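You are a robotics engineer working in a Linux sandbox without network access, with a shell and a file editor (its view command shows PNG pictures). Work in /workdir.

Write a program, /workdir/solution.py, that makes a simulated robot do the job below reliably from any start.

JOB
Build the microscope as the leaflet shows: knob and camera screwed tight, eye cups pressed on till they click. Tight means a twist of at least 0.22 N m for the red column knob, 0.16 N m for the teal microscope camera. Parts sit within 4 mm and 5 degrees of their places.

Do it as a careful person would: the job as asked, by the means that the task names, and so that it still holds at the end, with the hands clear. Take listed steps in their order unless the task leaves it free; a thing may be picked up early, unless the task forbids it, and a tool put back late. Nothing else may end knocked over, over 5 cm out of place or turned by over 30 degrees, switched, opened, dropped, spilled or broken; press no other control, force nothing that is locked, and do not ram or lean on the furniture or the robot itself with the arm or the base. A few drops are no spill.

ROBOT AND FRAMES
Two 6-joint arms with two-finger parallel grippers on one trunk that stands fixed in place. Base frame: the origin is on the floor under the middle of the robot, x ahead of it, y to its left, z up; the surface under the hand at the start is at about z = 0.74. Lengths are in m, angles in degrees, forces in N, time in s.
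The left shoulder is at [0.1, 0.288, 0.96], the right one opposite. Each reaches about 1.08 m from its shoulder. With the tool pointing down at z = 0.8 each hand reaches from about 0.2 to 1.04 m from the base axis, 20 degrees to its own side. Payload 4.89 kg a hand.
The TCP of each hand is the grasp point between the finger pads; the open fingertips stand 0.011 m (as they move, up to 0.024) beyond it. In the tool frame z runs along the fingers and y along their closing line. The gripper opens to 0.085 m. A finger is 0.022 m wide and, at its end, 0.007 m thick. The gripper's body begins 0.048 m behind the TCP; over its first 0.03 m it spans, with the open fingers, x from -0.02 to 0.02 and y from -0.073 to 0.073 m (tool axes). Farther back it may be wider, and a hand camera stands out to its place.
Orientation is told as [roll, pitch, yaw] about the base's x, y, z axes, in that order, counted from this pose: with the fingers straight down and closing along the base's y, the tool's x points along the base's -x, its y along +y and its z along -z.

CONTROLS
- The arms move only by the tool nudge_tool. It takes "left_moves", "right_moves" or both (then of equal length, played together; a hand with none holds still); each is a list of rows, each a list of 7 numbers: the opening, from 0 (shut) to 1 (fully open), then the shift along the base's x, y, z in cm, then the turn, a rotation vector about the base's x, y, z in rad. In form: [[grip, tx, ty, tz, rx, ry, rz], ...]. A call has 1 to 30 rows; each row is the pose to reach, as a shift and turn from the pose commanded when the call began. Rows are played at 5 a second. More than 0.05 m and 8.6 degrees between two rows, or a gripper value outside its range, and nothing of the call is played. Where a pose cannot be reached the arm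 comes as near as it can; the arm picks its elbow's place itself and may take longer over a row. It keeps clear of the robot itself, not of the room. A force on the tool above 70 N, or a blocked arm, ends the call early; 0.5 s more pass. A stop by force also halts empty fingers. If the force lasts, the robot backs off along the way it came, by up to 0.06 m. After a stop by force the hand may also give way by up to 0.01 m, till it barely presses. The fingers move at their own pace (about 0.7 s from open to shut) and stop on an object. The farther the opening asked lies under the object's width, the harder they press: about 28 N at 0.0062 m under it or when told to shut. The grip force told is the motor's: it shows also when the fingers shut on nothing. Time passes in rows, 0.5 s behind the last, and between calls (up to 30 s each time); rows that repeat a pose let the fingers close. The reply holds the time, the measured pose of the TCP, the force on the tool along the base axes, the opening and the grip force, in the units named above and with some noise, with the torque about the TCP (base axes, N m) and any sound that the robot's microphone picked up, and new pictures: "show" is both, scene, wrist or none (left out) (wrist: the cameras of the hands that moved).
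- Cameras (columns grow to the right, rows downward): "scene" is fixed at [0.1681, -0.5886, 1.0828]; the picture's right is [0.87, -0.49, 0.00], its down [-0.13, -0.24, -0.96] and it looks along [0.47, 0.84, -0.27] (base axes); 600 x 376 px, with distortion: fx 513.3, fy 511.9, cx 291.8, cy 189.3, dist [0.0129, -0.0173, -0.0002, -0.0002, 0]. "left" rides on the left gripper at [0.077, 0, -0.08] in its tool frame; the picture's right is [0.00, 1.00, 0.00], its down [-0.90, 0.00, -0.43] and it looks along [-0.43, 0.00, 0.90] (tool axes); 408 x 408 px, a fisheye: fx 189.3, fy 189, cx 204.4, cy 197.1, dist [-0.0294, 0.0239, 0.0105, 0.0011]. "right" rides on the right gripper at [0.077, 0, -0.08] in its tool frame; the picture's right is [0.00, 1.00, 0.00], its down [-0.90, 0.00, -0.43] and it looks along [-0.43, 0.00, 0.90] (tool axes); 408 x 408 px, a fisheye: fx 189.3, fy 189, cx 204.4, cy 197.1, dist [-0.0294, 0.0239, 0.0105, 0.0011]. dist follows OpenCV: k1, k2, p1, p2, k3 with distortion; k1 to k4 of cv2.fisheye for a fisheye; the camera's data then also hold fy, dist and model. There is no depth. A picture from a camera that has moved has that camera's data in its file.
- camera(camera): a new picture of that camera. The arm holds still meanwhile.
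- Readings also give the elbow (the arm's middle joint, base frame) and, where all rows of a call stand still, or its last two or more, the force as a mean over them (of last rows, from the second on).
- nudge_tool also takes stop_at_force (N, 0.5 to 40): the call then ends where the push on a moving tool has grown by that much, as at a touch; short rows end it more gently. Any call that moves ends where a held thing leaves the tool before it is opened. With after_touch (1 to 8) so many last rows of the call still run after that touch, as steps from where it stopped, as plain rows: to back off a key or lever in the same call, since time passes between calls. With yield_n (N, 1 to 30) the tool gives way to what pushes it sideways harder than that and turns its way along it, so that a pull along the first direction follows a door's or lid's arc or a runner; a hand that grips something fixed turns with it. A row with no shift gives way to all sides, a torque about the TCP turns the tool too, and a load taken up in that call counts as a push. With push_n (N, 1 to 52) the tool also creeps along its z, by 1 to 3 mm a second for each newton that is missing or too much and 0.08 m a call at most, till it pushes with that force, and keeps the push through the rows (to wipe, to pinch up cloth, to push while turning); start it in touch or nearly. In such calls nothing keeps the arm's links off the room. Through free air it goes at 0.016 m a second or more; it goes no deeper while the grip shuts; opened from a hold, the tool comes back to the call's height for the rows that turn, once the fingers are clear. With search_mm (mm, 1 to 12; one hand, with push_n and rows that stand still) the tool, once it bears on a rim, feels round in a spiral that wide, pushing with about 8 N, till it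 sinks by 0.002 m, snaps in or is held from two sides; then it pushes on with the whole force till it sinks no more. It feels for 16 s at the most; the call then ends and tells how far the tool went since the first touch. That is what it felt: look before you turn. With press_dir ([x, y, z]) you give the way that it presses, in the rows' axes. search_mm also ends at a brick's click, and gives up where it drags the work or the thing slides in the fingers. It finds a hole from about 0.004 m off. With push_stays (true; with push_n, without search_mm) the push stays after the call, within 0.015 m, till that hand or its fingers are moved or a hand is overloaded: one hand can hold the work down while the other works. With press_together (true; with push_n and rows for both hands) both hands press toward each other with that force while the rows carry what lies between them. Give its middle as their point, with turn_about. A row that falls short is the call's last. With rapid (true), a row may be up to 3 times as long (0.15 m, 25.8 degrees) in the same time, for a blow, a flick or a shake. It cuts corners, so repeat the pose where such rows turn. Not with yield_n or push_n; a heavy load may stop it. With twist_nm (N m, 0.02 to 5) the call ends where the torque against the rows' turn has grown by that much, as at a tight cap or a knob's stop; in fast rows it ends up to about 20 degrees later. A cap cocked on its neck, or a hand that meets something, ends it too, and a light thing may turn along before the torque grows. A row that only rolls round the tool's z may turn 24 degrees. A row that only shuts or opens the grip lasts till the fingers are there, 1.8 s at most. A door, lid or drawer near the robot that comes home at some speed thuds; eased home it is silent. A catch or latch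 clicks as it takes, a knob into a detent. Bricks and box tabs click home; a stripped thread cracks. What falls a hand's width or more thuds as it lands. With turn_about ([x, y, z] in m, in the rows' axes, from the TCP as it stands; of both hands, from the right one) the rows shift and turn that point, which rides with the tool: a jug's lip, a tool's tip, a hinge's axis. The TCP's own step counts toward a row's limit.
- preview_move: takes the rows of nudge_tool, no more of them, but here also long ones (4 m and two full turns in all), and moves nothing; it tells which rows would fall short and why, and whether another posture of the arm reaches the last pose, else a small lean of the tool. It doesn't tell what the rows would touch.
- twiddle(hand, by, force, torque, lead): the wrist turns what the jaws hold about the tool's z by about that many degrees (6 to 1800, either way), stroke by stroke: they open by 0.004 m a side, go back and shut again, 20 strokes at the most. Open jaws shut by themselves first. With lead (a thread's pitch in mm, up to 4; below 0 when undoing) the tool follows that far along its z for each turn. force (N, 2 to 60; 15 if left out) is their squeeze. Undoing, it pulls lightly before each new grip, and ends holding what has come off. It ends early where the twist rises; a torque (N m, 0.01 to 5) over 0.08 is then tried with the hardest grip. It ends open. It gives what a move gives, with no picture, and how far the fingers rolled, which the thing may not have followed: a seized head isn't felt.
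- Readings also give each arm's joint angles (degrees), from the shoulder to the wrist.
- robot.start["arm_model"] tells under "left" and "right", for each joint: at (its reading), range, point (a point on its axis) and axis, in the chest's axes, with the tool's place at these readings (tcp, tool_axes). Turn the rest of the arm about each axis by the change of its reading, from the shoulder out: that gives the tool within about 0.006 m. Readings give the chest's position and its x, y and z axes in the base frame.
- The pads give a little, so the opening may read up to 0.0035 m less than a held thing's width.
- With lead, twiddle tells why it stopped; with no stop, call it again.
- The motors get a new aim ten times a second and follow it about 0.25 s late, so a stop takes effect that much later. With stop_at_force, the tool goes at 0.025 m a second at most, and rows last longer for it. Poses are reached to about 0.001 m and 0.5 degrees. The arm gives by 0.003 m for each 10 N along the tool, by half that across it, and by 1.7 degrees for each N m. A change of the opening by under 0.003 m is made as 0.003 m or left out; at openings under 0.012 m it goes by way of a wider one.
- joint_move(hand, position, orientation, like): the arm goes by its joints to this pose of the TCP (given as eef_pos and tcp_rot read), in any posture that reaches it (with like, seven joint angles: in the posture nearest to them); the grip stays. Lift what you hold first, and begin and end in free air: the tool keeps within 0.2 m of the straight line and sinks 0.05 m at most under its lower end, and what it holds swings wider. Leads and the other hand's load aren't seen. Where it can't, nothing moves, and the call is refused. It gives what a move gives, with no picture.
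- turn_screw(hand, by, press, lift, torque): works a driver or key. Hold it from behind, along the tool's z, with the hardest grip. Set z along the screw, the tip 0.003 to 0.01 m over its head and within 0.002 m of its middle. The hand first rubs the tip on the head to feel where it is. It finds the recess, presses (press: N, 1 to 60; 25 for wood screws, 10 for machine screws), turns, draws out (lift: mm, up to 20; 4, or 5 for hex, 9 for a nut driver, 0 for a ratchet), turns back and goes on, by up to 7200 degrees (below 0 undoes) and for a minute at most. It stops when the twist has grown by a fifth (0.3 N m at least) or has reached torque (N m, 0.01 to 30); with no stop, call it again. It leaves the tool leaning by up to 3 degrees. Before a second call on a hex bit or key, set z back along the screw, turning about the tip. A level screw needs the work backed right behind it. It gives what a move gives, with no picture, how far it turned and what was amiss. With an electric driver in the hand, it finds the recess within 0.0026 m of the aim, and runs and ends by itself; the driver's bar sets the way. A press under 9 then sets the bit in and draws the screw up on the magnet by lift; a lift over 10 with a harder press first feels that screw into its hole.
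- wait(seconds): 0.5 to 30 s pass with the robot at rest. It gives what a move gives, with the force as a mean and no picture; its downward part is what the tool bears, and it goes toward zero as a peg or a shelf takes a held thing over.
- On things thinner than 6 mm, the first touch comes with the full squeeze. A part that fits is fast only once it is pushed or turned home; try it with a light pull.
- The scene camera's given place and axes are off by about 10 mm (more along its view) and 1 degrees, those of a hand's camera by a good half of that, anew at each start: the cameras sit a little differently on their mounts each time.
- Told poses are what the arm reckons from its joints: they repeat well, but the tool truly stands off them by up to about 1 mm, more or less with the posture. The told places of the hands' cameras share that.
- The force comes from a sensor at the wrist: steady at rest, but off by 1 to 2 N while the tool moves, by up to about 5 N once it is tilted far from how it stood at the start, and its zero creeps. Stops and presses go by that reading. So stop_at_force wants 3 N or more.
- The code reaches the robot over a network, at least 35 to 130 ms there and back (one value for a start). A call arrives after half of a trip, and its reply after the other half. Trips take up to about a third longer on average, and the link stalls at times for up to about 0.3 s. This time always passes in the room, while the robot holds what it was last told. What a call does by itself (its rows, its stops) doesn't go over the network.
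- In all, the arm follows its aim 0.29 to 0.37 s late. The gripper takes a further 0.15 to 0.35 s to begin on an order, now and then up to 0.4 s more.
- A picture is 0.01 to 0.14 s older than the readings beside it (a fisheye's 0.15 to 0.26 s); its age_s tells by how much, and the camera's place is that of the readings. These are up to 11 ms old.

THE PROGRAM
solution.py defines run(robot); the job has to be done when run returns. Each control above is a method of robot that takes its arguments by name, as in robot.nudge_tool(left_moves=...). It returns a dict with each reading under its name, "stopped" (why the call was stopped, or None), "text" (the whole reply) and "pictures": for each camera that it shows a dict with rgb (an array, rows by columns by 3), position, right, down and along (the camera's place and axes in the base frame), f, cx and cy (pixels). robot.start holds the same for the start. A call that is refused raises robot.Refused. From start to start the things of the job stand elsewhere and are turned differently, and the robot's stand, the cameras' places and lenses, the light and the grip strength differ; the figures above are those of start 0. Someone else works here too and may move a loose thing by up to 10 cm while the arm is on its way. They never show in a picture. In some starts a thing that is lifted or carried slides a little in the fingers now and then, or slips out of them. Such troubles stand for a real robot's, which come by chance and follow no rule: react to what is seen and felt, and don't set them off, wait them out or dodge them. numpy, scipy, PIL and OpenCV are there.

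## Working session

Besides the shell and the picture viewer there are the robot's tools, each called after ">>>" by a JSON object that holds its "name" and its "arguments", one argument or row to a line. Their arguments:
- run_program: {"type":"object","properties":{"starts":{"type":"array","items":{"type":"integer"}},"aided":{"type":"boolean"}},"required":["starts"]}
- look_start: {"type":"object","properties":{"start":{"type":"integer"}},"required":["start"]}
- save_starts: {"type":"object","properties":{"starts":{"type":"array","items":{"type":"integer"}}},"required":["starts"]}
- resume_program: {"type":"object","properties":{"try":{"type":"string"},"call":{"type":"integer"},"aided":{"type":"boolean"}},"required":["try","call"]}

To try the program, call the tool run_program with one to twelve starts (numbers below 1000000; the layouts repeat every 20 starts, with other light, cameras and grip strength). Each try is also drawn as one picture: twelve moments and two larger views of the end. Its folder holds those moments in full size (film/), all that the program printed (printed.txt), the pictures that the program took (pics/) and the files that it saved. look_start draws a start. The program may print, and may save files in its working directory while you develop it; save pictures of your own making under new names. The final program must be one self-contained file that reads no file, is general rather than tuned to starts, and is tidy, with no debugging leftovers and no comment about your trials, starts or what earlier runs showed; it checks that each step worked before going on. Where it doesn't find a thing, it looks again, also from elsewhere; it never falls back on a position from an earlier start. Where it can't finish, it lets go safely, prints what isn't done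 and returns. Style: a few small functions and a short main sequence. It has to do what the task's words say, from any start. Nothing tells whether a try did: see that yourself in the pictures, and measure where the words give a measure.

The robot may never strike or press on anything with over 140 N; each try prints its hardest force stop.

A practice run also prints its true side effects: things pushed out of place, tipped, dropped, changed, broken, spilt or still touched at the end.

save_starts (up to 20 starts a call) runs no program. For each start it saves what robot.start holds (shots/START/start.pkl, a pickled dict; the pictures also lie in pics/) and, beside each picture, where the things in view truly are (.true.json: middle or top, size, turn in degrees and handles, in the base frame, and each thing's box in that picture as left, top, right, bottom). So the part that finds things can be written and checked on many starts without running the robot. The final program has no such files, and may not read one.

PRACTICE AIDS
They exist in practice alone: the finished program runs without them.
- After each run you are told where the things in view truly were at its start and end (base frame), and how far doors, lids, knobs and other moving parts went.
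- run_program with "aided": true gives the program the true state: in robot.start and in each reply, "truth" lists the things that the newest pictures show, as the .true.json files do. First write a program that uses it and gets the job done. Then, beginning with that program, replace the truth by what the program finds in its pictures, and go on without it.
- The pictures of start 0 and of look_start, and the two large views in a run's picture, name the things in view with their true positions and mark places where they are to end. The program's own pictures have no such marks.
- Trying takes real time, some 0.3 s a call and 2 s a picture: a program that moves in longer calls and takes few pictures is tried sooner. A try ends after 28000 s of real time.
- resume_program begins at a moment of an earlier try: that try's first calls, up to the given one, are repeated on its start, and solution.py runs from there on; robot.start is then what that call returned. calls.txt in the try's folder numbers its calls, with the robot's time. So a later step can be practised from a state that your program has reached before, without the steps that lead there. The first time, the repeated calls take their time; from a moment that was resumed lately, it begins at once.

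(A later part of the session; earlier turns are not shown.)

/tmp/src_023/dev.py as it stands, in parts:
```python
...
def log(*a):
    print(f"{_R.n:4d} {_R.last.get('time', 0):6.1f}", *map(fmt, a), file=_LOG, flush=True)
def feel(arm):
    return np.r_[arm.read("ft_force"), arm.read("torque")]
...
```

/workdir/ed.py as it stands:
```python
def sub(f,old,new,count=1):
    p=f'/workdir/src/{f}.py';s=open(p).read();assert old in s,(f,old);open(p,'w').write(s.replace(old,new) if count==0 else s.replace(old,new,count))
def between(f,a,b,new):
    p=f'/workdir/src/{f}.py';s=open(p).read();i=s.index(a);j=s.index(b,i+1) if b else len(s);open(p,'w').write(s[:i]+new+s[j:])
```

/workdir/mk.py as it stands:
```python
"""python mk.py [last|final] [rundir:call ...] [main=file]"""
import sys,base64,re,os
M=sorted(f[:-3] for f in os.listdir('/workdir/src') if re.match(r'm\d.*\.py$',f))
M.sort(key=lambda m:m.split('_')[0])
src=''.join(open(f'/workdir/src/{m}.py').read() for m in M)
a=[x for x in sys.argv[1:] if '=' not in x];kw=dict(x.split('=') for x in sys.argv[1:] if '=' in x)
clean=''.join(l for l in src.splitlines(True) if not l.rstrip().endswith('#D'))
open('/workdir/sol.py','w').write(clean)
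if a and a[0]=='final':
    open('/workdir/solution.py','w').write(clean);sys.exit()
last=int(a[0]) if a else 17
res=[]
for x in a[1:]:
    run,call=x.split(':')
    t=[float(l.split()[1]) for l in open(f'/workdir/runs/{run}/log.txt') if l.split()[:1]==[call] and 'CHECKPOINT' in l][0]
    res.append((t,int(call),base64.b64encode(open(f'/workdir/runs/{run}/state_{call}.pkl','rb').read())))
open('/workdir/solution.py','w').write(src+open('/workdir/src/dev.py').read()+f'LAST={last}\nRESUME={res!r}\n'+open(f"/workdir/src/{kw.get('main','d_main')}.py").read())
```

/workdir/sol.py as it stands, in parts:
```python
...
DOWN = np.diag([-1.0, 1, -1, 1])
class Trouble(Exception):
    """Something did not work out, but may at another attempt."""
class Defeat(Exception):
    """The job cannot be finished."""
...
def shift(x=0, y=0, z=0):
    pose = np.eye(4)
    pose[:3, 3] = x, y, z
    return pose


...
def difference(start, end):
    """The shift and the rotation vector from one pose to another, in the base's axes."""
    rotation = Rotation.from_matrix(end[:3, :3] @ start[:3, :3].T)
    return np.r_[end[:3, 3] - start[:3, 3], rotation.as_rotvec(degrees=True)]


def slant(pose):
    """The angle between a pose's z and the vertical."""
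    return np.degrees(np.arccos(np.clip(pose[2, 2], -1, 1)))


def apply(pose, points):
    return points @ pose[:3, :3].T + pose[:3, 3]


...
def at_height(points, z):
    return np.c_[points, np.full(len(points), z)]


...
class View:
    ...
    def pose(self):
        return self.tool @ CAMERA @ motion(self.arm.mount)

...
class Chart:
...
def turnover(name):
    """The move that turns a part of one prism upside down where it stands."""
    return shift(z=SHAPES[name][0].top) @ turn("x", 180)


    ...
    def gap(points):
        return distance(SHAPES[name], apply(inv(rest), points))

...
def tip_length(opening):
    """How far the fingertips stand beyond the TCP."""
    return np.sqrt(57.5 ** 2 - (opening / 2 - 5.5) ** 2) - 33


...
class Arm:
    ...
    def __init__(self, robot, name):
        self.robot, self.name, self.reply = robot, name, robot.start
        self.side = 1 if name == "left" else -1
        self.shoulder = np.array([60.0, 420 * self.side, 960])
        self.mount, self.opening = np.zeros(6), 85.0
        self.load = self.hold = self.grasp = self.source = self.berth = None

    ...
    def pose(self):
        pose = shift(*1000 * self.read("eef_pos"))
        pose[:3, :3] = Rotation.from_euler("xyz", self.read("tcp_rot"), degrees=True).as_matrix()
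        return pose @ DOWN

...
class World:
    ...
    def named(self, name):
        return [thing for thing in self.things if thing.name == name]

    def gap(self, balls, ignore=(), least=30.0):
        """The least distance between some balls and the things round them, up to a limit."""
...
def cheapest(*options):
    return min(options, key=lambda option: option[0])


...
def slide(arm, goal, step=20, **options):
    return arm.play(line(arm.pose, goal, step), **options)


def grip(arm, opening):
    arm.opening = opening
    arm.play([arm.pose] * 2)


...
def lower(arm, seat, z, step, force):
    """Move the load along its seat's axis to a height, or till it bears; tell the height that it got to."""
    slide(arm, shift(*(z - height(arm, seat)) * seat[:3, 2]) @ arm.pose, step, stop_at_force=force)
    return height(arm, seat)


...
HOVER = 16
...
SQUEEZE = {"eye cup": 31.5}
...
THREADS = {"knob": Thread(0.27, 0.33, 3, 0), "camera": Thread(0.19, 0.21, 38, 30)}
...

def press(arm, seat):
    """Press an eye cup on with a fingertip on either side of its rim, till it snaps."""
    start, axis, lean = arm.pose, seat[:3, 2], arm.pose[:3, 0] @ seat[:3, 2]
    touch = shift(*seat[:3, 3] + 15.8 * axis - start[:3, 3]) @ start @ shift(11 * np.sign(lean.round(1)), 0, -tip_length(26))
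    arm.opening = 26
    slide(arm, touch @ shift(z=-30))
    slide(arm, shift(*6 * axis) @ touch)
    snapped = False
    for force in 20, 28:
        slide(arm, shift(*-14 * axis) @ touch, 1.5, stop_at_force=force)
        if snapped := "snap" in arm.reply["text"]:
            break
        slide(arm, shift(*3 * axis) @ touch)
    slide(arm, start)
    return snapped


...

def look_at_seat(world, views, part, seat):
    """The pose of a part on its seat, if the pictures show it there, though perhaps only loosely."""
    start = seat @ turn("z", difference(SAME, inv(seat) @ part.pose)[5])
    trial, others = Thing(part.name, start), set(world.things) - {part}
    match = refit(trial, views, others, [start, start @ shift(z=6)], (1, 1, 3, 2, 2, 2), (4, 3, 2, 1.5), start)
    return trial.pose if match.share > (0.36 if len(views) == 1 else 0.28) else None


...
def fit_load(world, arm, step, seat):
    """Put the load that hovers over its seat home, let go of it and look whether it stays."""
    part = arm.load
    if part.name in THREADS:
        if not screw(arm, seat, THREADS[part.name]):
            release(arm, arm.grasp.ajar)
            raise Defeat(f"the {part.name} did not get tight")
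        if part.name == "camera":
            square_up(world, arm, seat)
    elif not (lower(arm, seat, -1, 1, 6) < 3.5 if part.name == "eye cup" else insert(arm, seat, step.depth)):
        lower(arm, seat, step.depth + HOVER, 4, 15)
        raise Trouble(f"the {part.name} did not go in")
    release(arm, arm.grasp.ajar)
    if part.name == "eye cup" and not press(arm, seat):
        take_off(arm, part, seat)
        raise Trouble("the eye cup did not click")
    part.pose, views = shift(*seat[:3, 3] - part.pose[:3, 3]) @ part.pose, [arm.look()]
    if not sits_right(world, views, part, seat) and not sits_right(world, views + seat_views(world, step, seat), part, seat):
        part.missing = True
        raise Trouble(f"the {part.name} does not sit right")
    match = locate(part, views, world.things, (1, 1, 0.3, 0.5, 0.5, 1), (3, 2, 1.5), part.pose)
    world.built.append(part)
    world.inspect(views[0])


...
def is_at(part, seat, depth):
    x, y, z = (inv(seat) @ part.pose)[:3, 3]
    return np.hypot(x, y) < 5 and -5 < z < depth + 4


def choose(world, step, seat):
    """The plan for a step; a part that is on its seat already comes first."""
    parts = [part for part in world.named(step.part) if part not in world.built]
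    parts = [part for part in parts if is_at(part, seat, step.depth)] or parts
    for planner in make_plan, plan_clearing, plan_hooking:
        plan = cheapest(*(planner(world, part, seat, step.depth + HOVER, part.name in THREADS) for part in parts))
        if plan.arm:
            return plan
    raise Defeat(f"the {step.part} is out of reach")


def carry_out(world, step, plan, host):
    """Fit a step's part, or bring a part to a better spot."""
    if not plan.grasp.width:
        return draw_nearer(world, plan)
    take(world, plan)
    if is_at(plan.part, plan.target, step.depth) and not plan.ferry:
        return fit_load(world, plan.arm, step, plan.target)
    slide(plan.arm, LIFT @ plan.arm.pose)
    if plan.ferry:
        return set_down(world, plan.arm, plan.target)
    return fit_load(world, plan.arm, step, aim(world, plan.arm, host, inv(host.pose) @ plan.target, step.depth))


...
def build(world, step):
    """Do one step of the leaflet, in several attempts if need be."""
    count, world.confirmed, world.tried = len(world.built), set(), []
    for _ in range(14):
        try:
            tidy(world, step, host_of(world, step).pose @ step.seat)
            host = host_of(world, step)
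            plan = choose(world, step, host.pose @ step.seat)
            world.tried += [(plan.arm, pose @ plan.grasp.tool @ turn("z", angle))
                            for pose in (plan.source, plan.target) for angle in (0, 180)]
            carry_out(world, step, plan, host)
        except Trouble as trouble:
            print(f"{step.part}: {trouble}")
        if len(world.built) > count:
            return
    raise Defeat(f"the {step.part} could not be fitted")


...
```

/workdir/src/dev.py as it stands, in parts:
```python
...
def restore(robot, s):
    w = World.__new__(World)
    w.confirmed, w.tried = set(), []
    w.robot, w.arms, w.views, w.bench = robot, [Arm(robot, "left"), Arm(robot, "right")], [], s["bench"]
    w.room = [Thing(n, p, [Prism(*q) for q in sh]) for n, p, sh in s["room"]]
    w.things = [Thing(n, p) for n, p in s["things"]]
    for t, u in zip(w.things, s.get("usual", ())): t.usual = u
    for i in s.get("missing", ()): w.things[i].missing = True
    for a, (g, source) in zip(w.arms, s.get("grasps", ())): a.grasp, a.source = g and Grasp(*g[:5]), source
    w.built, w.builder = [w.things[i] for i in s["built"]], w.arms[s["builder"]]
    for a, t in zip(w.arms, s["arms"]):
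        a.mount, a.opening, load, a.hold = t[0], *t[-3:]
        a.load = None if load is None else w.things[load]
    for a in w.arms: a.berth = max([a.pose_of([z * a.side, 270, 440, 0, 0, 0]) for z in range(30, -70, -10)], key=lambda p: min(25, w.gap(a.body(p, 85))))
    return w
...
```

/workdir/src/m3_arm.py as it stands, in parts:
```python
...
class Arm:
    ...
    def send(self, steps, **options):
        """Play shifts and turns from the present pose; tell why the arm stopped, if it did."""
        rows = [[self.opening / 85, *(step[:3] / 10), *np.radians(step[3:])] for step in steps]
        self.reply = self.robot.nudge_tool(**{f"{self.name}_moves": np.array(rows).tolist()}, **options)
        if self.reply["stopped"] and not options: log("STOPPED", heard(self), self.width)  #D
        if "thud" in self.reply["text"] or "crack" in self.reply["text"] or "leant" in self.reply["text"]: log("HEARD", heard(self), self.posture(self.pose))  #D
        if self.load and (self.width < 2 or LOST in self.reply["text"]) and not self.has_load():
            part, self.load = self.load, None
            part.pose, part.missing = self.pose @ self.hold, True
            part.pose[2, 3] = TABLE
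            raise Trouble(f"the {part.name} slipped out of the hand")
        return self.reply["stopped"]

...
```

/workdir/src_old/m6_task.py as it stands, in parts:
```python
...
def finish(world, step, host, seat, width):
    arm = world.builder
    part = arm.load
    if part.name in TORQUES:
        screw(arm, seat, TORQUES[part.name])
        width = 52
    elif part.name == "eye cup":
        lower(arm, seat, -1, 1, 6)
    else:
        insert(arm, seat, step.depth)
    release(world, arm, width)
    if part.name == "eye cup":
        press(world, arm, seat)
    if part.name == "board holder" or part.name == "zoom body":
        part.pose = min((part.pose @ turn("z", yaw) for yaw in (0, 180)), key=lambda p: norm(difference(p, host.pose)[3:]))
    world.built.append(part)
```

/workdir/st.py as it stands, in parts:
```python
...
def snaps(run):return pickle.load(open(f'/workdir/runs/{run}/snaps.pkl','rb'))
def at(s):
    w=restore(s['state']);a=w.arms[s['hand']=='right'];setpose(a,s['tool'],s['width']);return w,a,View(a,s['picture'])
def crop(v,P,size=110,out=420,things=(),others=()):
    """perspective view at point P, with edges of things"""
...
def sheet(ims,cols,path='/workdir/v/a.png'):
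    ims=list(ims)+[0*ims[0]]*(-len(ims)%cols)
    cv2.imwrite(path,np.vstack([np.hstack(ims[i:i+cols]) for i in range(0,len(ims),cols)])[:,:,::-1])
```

```bash
cd /workdir; export OMP_NUM_THREADS=1; python - <<'E'
from ed import *
sub('m3_arm','''        self.mount, self.opening = np.zeros(6), 85.0
''','''        self.mount, self.opening, self.snaps = np.zeros(6), 85.0, 0
''')
sub('m3_arm','''        if self.reply["stopped"] and not options: log(''','''        self.snaps += "snap" in self.reply["text"]
        if self.reply["stopped"] and not options: log(''')
between('m6_task','def press(arm, seat):','def look_at_seat(','''def clicked(world):
    """Whether one more eye cup has been heard to snap on than are fitted."""
    return sum(arm.snaps for arm in world.arms) > sum(thing.name == "eye cup" for thing in world.built)


def take_off(arm, cup, seat):
    """Take an eye cup off again, to turn it over: its ends look alike, but only one of them snaps on."""
    grip(arm, arm.grasp.ajar)
    slide(arm, seat @ arm.grasp.tool, stop_at_force=6)
    grip(arm, SQUEEZE[cup.name])
    arm.load, arm.hold, arm.source = cup, inv(arm.pose) @ seat @ turnover(cup.name), arm.source @ turnover(cup.name)
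    slide(arm, shift(*2 * HOVER * seat[:3, 2]) @ arm.pose, 4)


def press(world, arm, cup, seat):
    """Press an eye cup on with a fingertip on either side of its rim, till it snaps."""
    start, axis, lean = arm.pose, seat[:3, 2], arm.pose[:3, 0] @ seat[:3, 2]
    touch = shift(*seat[:3, 3] + 15.8 * axis - start[:3, 3]) @ start @ shift(11 * np.sign(lean.round(1)), 0, -tip_length(26))
    arm.opening = 26
    slide(arm, touch @ shift(z=-30))
    for force in 20, 25:
        slide(arm, shift(*6 * axis) @ touch)
        slide(arm, shift(*-14 * axis) @ touch, 1.5, stop_at_force=force)
        log("press", force, (inv(seat) @ arm.pose)[:3, 3] - (inv(seat) @ touch)[:3, 3], feel(arm))  #D
        cup.missing = (arm.pose - touch)[:3, 3] @ axis < -8
        if cup.missing or clicked(world):
            break
    slide(arm, start)
    if cup.missing:
        raise Trouble("the eye cup is not on its eyepiece")
    if not clicked(world):
        take_off(arm, cup, seat)
        raise Trouble("the eye cup did not click")


''')
between('m6_task','''    if part.name == "eye cup" and not press(arm, seat):''','''    part.pose, views = shift(''','''    if part.name == "eye cup":
        press(world, arm, part, seat)
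''')
sub('m6_task','lower(arm, seat, -1, 1, 6) < 3.5','lower(arm, seat, -5, 1, 6) < 3.5')
between('m6_task','def choose(','def carry_out(','''def is_propped(world, part):
    """Whether a part touches another loose one."""
    return world.gap(at_height(apply(part.pose, part.points), 0), [part, *world.room, *world.built]) < 2


def choose(world, step, seat, stuck):
    """The plan for a step. A part that is on its seat already comes first; one that is stuck gets room first."""
    parts = [part for part in world.named(step.part) if part not in world.built]
    parts = [part for part in parts if is_at(part, seat, step.depth)] or parts
    stuck = stuck and any(is_propped(world, part) for part in parts)
    for planner in [plan_clearing] * stuck + [make_plan, plan_clearing, plan_hooking]:
        plan = cheapest(*(planner(world, part, seat, step.depth + HOVER, part.name in THREADS) for part in parts))
        if plan.arm:
            log("plan", plan.cost, plan.arm.name, plan.part.name, difference(DOWN, plan.grasp.tool), plan.grasp.width, "FERRY" * plan.ferry, slant(plan.source), slant(plan.target))  #D
            return plan
    raise Defeat(f"the {step.part} is out of reach")


''')
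sub('m6_task','for _ in range(14):','for attempt in range(16):')
sub('m6_task','choose(world, step, host.pose @ step.seat)','choose(world, step, host.pose @ step.seat, attempt % 4 == 3)')
sub('dev','''    for a in w.arms: a.berth''','''    w.arms[0].snaps = sum(t.name == "eye cup" for t in w.built)
    for a in w.arms: a.berth''')
E
grep -n "CHECKPOINT ==== jaw" runs/027_start316/log.txt | sed -n 2,5p; grep -n "CHECKPOINT" runs/027_start312/log.txt; grep "CHECKPOINT ==== eye cup" runs/027_start301/log.txt | head -3
```

```text
79: 124  330.1 CHECKPOINT ==== jaw
88: 132  350.5 CHECKPOINT ==== jaw
94: 148  407.1 CHECKPOINT ==== jaw
103: 174  486.4 CHECKPOINT ==== jaw
20:  36  103.7 CHECKPOINT ==== heat pad
30:  50  142.4 CHECKPOINT ==== board holder
39:  58  159.3 CHECKPOINT ==== board holder
 490 1264.8 CHECKPOINT ==== eye cup
 498 1282.2 CHECKPOINT ==== eye cup
 533 1357.1 CHECKPOINT ==== eye cup
```

```bash
cd /workdir; export OMP_NUM_THREADS=1; python mk.py 4 027_start316:132 027_start312:58
```

```text
(no output)
```

>>> {"name": "resume_program", "arguments": {
  "try": "027_start316",
  "call": 132
}}

```text
start 316: the program ran to its end; ended at 1118 s after 244 calls; force stops 0; side effects: none; picture: runs/028_start316/film.png
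truly, at the start (base frame, m): microscope base middle [0.757, 0.297, 0.84], turned -95.0 degrees; white heat pad middle [0.922, 0.1, 0.744], turned -93.0 degrees; blue board holder middle [0.647, 0.473, 0.746], turned -22.0 degrees; beige jaw middle [0.741, 0.666, 0.752], turned -54.0 degrees; beige jaw middle [0.615, 0.613, 0.752], turned -92.0 degrees; long spacer middle [0.936, 0.286, 0.76], turned -95.0 degrees; ring light middle [0.778, 0.592, 0.754], turned -87.0 degrees; focus arm middle [0.83, 0.46, 0.765], turned -101.0 degrees; short spacer middle [0.799, -0.07, 0.751], turned -21.0 degrees; zoom body middle [0.761, 0.133, 0.782], turned 124.0 degrees; binocular head middle [0.913, -0.064, 0.77], turned -155.0 degrees; eyepiece middle [0.858, 0.081, 0.764], turned 32.0 degrees; eyepiece middle [0.63, 0.055, 0.764], turned -20.0 degrees; camera adapter middle [0.643, 0.148, 0.761], turned 72.0 degrees; red column knob middle [0.58, 0.112, 0.748], turned 161.0 degrees; rubber eye cup middle [0.556, -0.023, 0.747], turned -126.0 degrees
truly, at the end (base frame, m): microscope base middle [0.757, 0.297, 0.84], turned -95.0 degrees; white heat pad middle [0.722, 0.3, 0.762], turned 85.0 degrees; blue board holder middle [0.723, 0.3, 0.772], turned 85.0 degrees; beige jaw middle [0.694, 0.578, 0.748], turned 124.0 degrees; beige jaw middle [0.721, 0.271, 0.778], turned -95.0 degrees; long spacer middle [0.936, 0.286, 0.76], turned -95.0 degrees; ring light middle [0.741, 0.579, 0.754], turned -90.0 degrees; focus arm middle [0.83, 0.46, 0.765], turned -101.0 degrees; short spacer middle [0.799, -0.07, 0.751], turned -21.0 degrees; zoom body middle [0.92, 0.558, 0.782], turned -180.0 degrees; binocular head middle [0.913, -0.064, 0.77], turned -155.0 degrees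; eyepiece middle [0.858, 0.081, 0.764], turned 32.0 degrees; eyepiece middle [0.63, 0.055, 0.764], turned -20.0 degrees; camera adapter middle [0.643, 0.148, 0.761], turned 72.0 degrees; red column knob middle [0.58, 0.112, 0.748], turned 161.0 degrees; rubber eye cup middle [0.556, -0.023, 0.747], turned -126.0 degrees
jaw: the hand did not get hold of the jaw
jaw: the hand did not get hold of the jaw
jaw: the hand did not get hold of the jaw
jaw: something is not as it was
jaw: the hand did not get hold of the jaw
jaw: the hand did not get hold of the jaw
jaw: the hand did not get hold of the jaw
jaw: something is not as it was
jaw: the hand did not get hold of the jaw
jaw: the hand did not get hold of the jaw
jaw: the hand did not get hold of the jaw
jaw: something is not as it was
jaw: the hand did not get hold of the jaw
jaw: the hand did not get hold of the jaw
jaw: the hand did not get hold of the jaw
jaw: something is not as it was
Traceback (most recent call last):
  File "solution.py", line 1725, in dev_run
    body(_R, world)
    ~~~~^^^^^^^^^^^
  File "solution.py", line 1739, in body
    build(world, step)
    ~~~~~^^^^^^^^^^^^^
  File "solution.py", line 1634, in build
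    raise Defeat(f"the {step.part} could not be fitted")
<run_path>.Defeat: the jaw could not be fitted

calls 376 cpu 238 MB 212
```

>>> {"name": "resume_program", "arguments": {
  "try": "027_start312",
  "call": 58
}}

```text
start 312: the program ran to its end; ended at 466 s after 70 calls; force stops 0; side effects: none; picture: runs/029_start312/film.png
truly, at the start (base frame, m): microscope base middle [0.794, -0.388, 0.84], turned 45.0 degrees; white heat pad middle [0.686, -0.568, 0.744], turned 41.0 degrees; blue board holder middle [0.754, -0.159, 0.746], turned -169.0 degrees; beige jaw middle [0.816, -0.062, 0.752], turned -131.0 degrees; beige jaw middle [0.901, -0.013, 0.752], turned 137.0 degrees; long spacer middle [0.496, -0.526, 0.76], turned 153.0 degrees; ring light middle [1.037, -0.193, 0.754], turned 78.0 degrees; focus arm middle [0.887, -0.252, 0.765], turned -135.0 degrees; short spacer middle [0.397, -0.475, 0.751], turned 43.0 degrees; zoom body middle [0.608, -0.53, 0.782], turned -141.0 degrees; binocular head middle [0.647, -0.735, 0.77], turned 166.0 degrees; eyepiece middle [0.67, -0.219, 0.764], turned 82.0 degrees; eyepiece middle [0.579, -0.369, 0.764], turned 15.0 degrees; camera adapter middle [0.504, -0.439, 0.761], turned -122.0 degrees; red column knob middle [0.618, -0.257, 0.748], turned 97.0 degrees; rubber eye cup middle [0.457, -0.592, 0.747], turned 0.0 degrees
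truly, at the end (base frame, m): microscope base middle [0.794, -0.388, 0.84], turned 45.0 degrees; white heat pad middle [0.819, -0.413, 0.762], turned 45.0 degrees; blue board holder middle [0.888, -0.295, 0.795], turned 4.0 degrees; beige jaw middle [0.816, -0.062, 0.752], turned -131.0 degrees; beige jaw middle [0.901, -0.013, 0.752], turned 137.0 degrees; long spacer middle [0.496, -0.526, 0.76], turned 153.0 degrees; ring light middle [1.037, -0.193, 0.754], turned 78.0 degrees; focus arm middle [0.887, -0.252, 0.765], turned -135.0 degrees; short spacer middle [0.397, -0.475, 0.751], turned 43.0 degrees; zoom body middle [0.608, -0.53, 0.782], turned -141.0 degrees; binocular head middle [0.647, -0.735, 0.77], turned 166.0 degrees; eyepiece middle [0.67, -0.219, 0.764], turned 82.0 degrees; eyepiece middle [0.579, -0.369, 0.764], turned 15.0 degrees; camera adapter middle [0.504, -0.439, 0.761], turned -122.0 degrees; red column knob middle [0.618, -0.257, 0.748], turned 97.0 degrees; rubber eye cup middle [0.457, -0.592, 0.747], turned 0.0 degrees
call last):
  File "solution.py", line 1725, in dev_run
    body(_R, world)
    ~~~~^^^^^^^^^^^
  File "solution.py", line 1739, in body
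    build(world, step)
    ~~~~~^^^^^^^^^^^^^
  File "solution.py", line 1623, in build
    tidy(world, step, host_of(world, step).pose @ step.seat)
    ~~~~^^^^^^^^^^^^^^^^^^^^^^^^^^^^^^^^^^^^^^^^^^^^^^^^^^^^
  File "solution.py", line 1614, in tidy
    raise Defeat(f"the {thing.name} is not to be found")
<run_path>.Defeat: the board holder is not to be found

calls 128 cpu 352 MB 1101
```

```bash
cd /workdir; export OMP_NUM_THREADS=1; grep -v CHECKP runs/028_start316/log.txt | cut -c1-200 | sed -n 12,34p; grep -v CHECKP runs/029_start312/log.txt | cut -c1-260 | head -12; python - <<'E'
from st import *
ims=[]
for s in snaps('029_start312')[:4]:
    w,a,v=at(s); ims.append(crop(v,np.array([888,-295,790.]),240,400,w.named('focus arm')))
sheet(ims,4)
E
```

```text
 173  478.5 TROUBLE the hand did not get hold of the jaw
 182  499.8 again jaw 0.40 [0.36 0.21 0.18 0.16 0.07 0.04 0.01 0.01] [716.64 566.10 759.04] 88.44 [-9.71 -9.22 0.28 -104.45 145.87 7.36]
 182  499.8 plan 112.56 left jaw [21.87 0.00 2.14 0.00 105.00 0.00] 40 FERRY 88.44 90.00
 184  519.2 before grasp 0.64 [0.58 0.39 0.00 -0.00 0.00 1.08]
 187  525.8 gripped None 0.00 [29.00] [-0.10 0.20 0.50 -0.07 -0.05 0.02] [-0.43 -0.60 -0.64 -0.02 0.12 -0.25]
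 189  529.7 TROUBLE the hand did not get hold of the jaw
 198  550.7 again jaw 0.40 [0.37 0.34 0.19 0.15 0.07 0.06 0.05 0.03] [711.09 573.07 775.66] 176.05 [-6.14 6.58 16.62 -76.44 -57.25 0.22]
 198  550.7 plan 2.43 left ring light [-0.00 11.89 27.68 15.69 -15.69 89.00] 28.20 FERRY 0.00 0.00
 200  582.2 rival 90.91 30.84 [-21.01 -10.31 0.00 0.00 0.00 0.64]
 200  582.2 before grasp 0.08 [0.16 0.68 0.00 0.00 0.00 -0.30]
 200  582.2 TROUBLE something is not as it was
 209  602.0 again ring light 0.51 [0.42 0.32 0.08 0.07 0.06] [754.93 582.04 740.00] 0.00 [-13.67 -8.86 0.00 0.00 0.00 0.42]
 209  602.0 plan 115.08 left jaw [16.01 0.00 -8.01 0.00 135.00 0.00] 40 FERRY 176.05 90.00
 212  628.8 before grasp 0.35 [0.93 -0.67 0.00 0.00 0.00 0.25]
 215  636.0 gripped None 0.00 [29.10] [-0.50 0.80 0.90 -0.19 -0.13 0.03] [-0.31 -0.05 0.05 0.05 0.02 -0.01]
 217  639.7 TROUBLE the hand did not get hold of the jaw
 226  661.7 again jaw 0.40 [0.35 0.29 0.19 0.18 0.05 0.03 0.01 0.00] [701.34 586.06 758.97] 93.25 [-10.67 13.66 -16.68 76.95 -102.21 -126.40]
 226  661.7 plan 17.85 left jaw [-19.61 0.00 31.82 0.00 -60.00 0.00] 40 FERRY 93.25 0.00
 228  674.1 before grasp 0.29 [0.53 0.45 0.00 -0.00 0.00 -0.11]
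 231  681.3 gripped None 0.00 [25.90] [0.80 0.90 3.40 -0.13 -0.09 0.00] [0.06 -0.21 -1.36 -0.11 0.24 0.27]
 233  685.2 TROUBLE the hand did not get hold of the jaw
 242  706.6 again jaw 0.40 [0.36 0.28 0.19 0.15 0.07 0.05 0.05 0.04] [687.21 578.60 758.94] 96.06 [-14.67 -7.90 -0.04 2.13 1.85 -6.35]
 242  706.6 plan 18.03 left jaw [-19.61 0.00 31.82 0.00 -60.00 0.00] 40 FERRY 96.06 0.00
  67  179.2 again board holder 0.65 [0.20 0.14 0.11 0.09 0.09 0.09 0.08 0.07 0.07 0.06 0.05 0.05 0.05 0.03 0.03 0.03 0.02 0.01 0.34 0.15] [888.50 -294.48 789.12] 7.98 [86.03 6.40 49.12 6.80 -4.27 -25.28]
  76  227.0 again board holder 0.65 [0.22 0.14 0.11 0.10 0.08 0.07 0.07 0.06 0.06 0.06 0.06 0.05 0.05 0.04 0.03 0.03 0.01 0.01 0.35 0.14] [888.51 -294.32 789.16] 7.94 [86.04 6.56 49.16 6.87 -4.09 -25.24]
  85  278.2 again board holder 0.65 [0.21 0.15 0.09 0.09 0.09 0.08 0.07 0.07 0.06 0.06 0.06 0.06 0.05 0.05 0.04 0.04 0.04 0.03 0.03 0.03 0.02 0.02 0.01 0.01 0.36 0.15] [888.52 -294.32 789.29] 7.92 [86.04 6.56 49.29 6.85 -4.08 -25.24]
  94  329.7 again board holder 0.65 [0.23 0.13 0.11 0.10 0.09 0.09 0.08 0.07 0.07 0.06 0.06 0.05 0.05 0.05 0.04 0.04 0.04 0.03 0.03 0.02 0.02 0.02 0.01 0.01 0.34 0.07] [888.52 -294.35 789.20] 7.86 [86.04 6.53 49.20 6.67 -4.26 -25.22]
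 103  380.2 again board holder 0.65 [0.13 0.10 0.10 0.09 0.09 0.09 0.09 0.07 0.07 0.06 0.06 0.06 0.05 0.05 0.05 0.04 0.03 0.03 0.03 0.02 0.02 0.02 0.01 0.01 0.09 0.12] [857.58 -334.40 782.68] 87.29 [55.11 -33.52 42.68 -91.81 12.26 -59.51]
 128  465.9 again board holder 0.65 [0.13 0.12 0.10 0.09 0.09 0.09 0.09 0.07 0.06 0.05 0.05 0.05 0.05 0.05 0.05 0.04 0.04 0.03 0.03 0.03 0.03 0.03 0.03 0.02 0.02 0.02 0.01 0.09 0.14] [885.67 -323.89 773.65] 97.80 [83.20 -23.01 33.65 -92.78 -33.82 -24.47]
 128  465.9 Traceback (most recent call last):
  File "solution.py", line 1725, in dev_run
    body(_R, world)
    ~~~~^^^^^^^^^^^
  File "solution.py", line 1739, in body
    build(world, step)
```

View /workdir/v/a.png

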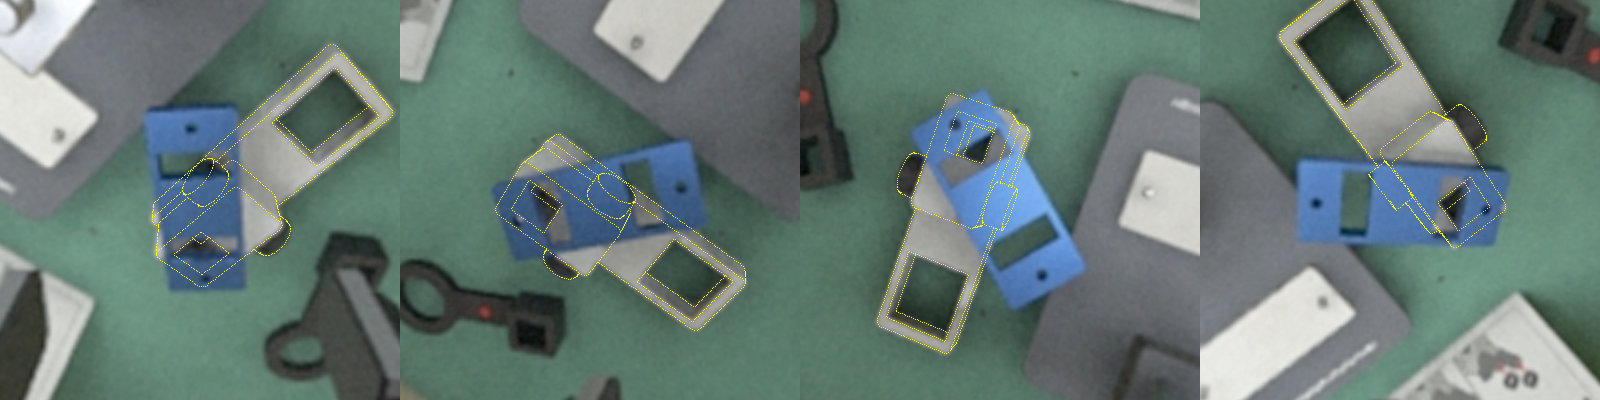

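```bash
cd /workdir && ls && wc -l src/*.py && cat mk.py && cat chk.sh
```

```text
M.npy
a.txt
an.py
an2.py
an3.py
ba.py
bench0.py
build.sh
cal.json
cal2.py
chk.sh
ed.py
fake.py
fit3.py
fit4.py
g.py
geo.py
leaf.py
lib0.py
load.py
mk.py
mkworlds.py
mounts.pkl
mounts2.pkl
ortho.py
pics
pm.json
pm.py
runs
rv.py
sh.sh
shots
smoke.py
sol.py
solution.py
src
src_old
st.py
start0
t.py
t1.py
t2.py
t3.py
t_adj.py
t_again.py
t_arm.py
t_col.py
t_cup.py
t_dbg.py
t_drag.py
t_fall.py
t_find.py
t_gap.py
t_gap2.py
t_h2.py
t_hold.py
t_lean.py
t_lean2.py
t_map.py
t_obs.py
t_plan.py
t_route.py
t_seat.py
t_sl.py
t_v.py
t_ver.py
t_why.py
top.py
tr.py
v
vw.py
wall.py
worlds.pkl
    21 src/d_cam.py
    22 src/d_common.py
    62 src/d_drop.py
    30 src/d_exp.py
    30 src/d_inject.py
    12 src/d_main.py
    20 src/d_room.py
    51 src/d_survey.py
    72 src/dev.py
   119 src/m1_geo.py
    52 src/m1b_parts.py
    73 src/m2_view.py
   182 src/m2b_fit.py
   217 src/m2c_find.py
   149 src/m3_arm.py
   227 src/m4_world.py
   225 src/m5_plan.py
   390 src/m6_task.py
    24 src/m7_main.py
  1978 total
"""python mk.py [last|final] [rundir:call ...] [main=file]"""
import sys,base64,re,os
M=sorted(f[:-3] for f in os.listdir('/workdir/src') if re.match(r'm\d.*\.py$',f))
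M.sort(key=lambda m:m.split('_')[0])
src=''.join(open(f'/workdir/src/{m}.py').read() for m in M)
a=[x for x in sys.argv[1:] if '=' not in x];kw=dict(x.split('=') for x in sys.argv[1:] if '=' in x)
clean=''.join(l for l in src.splitlines(True) if not l.rstrip().endswith('#D'))
open('/workdir/sol.py','w').write(clean)
if a and a[0]=='final':
    open('/workdir/solution.py','w').write(clean);sys.exit()
last=int(a[0]) if a else 17
res=[]
for x in a[1:]:
    run,call=x.split(':')
    t=[float(l.split()[1]) for l in open(f'/workdir/runs/{run}/log.txt') if l.split()[:1]==[call] and 'CHECKPOINT' in l][0]
    res.append((t,int(call),base64.b64encode(open(f'/workdir/runs/{run}/state_{call}.pkl','rb').read())))
open('/workdir/solution.py','w').write(src+open('/workdir/src/dev.py').read()+f'LAST={last}\nRESUME={res!r}\n'+open(f"/workdir/src/{kw.get('main','d_main')}.py").read())
#!/bin/bash
for d in runs/$1*; do echo "== $d"; grep -E "TROUBLE|HEARD|NO SNAP|STOPPED|MISSING|Traceback|DEFEAT|FERRY" $d/log.txt | cut -c1-${2:-170}; echo -n "   twists: "; awk '/CHECKPOINT ==== (knob|camera)/{printf " %s:",$5} /tighten/{printf " %s(h%s)",$4,$5} /stroke/{printf "s"} /press/{printf " p%s",$4} /socket/{printf " sock %s %s",$4,$10} END{print ""}' $d/log.txt; done
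```

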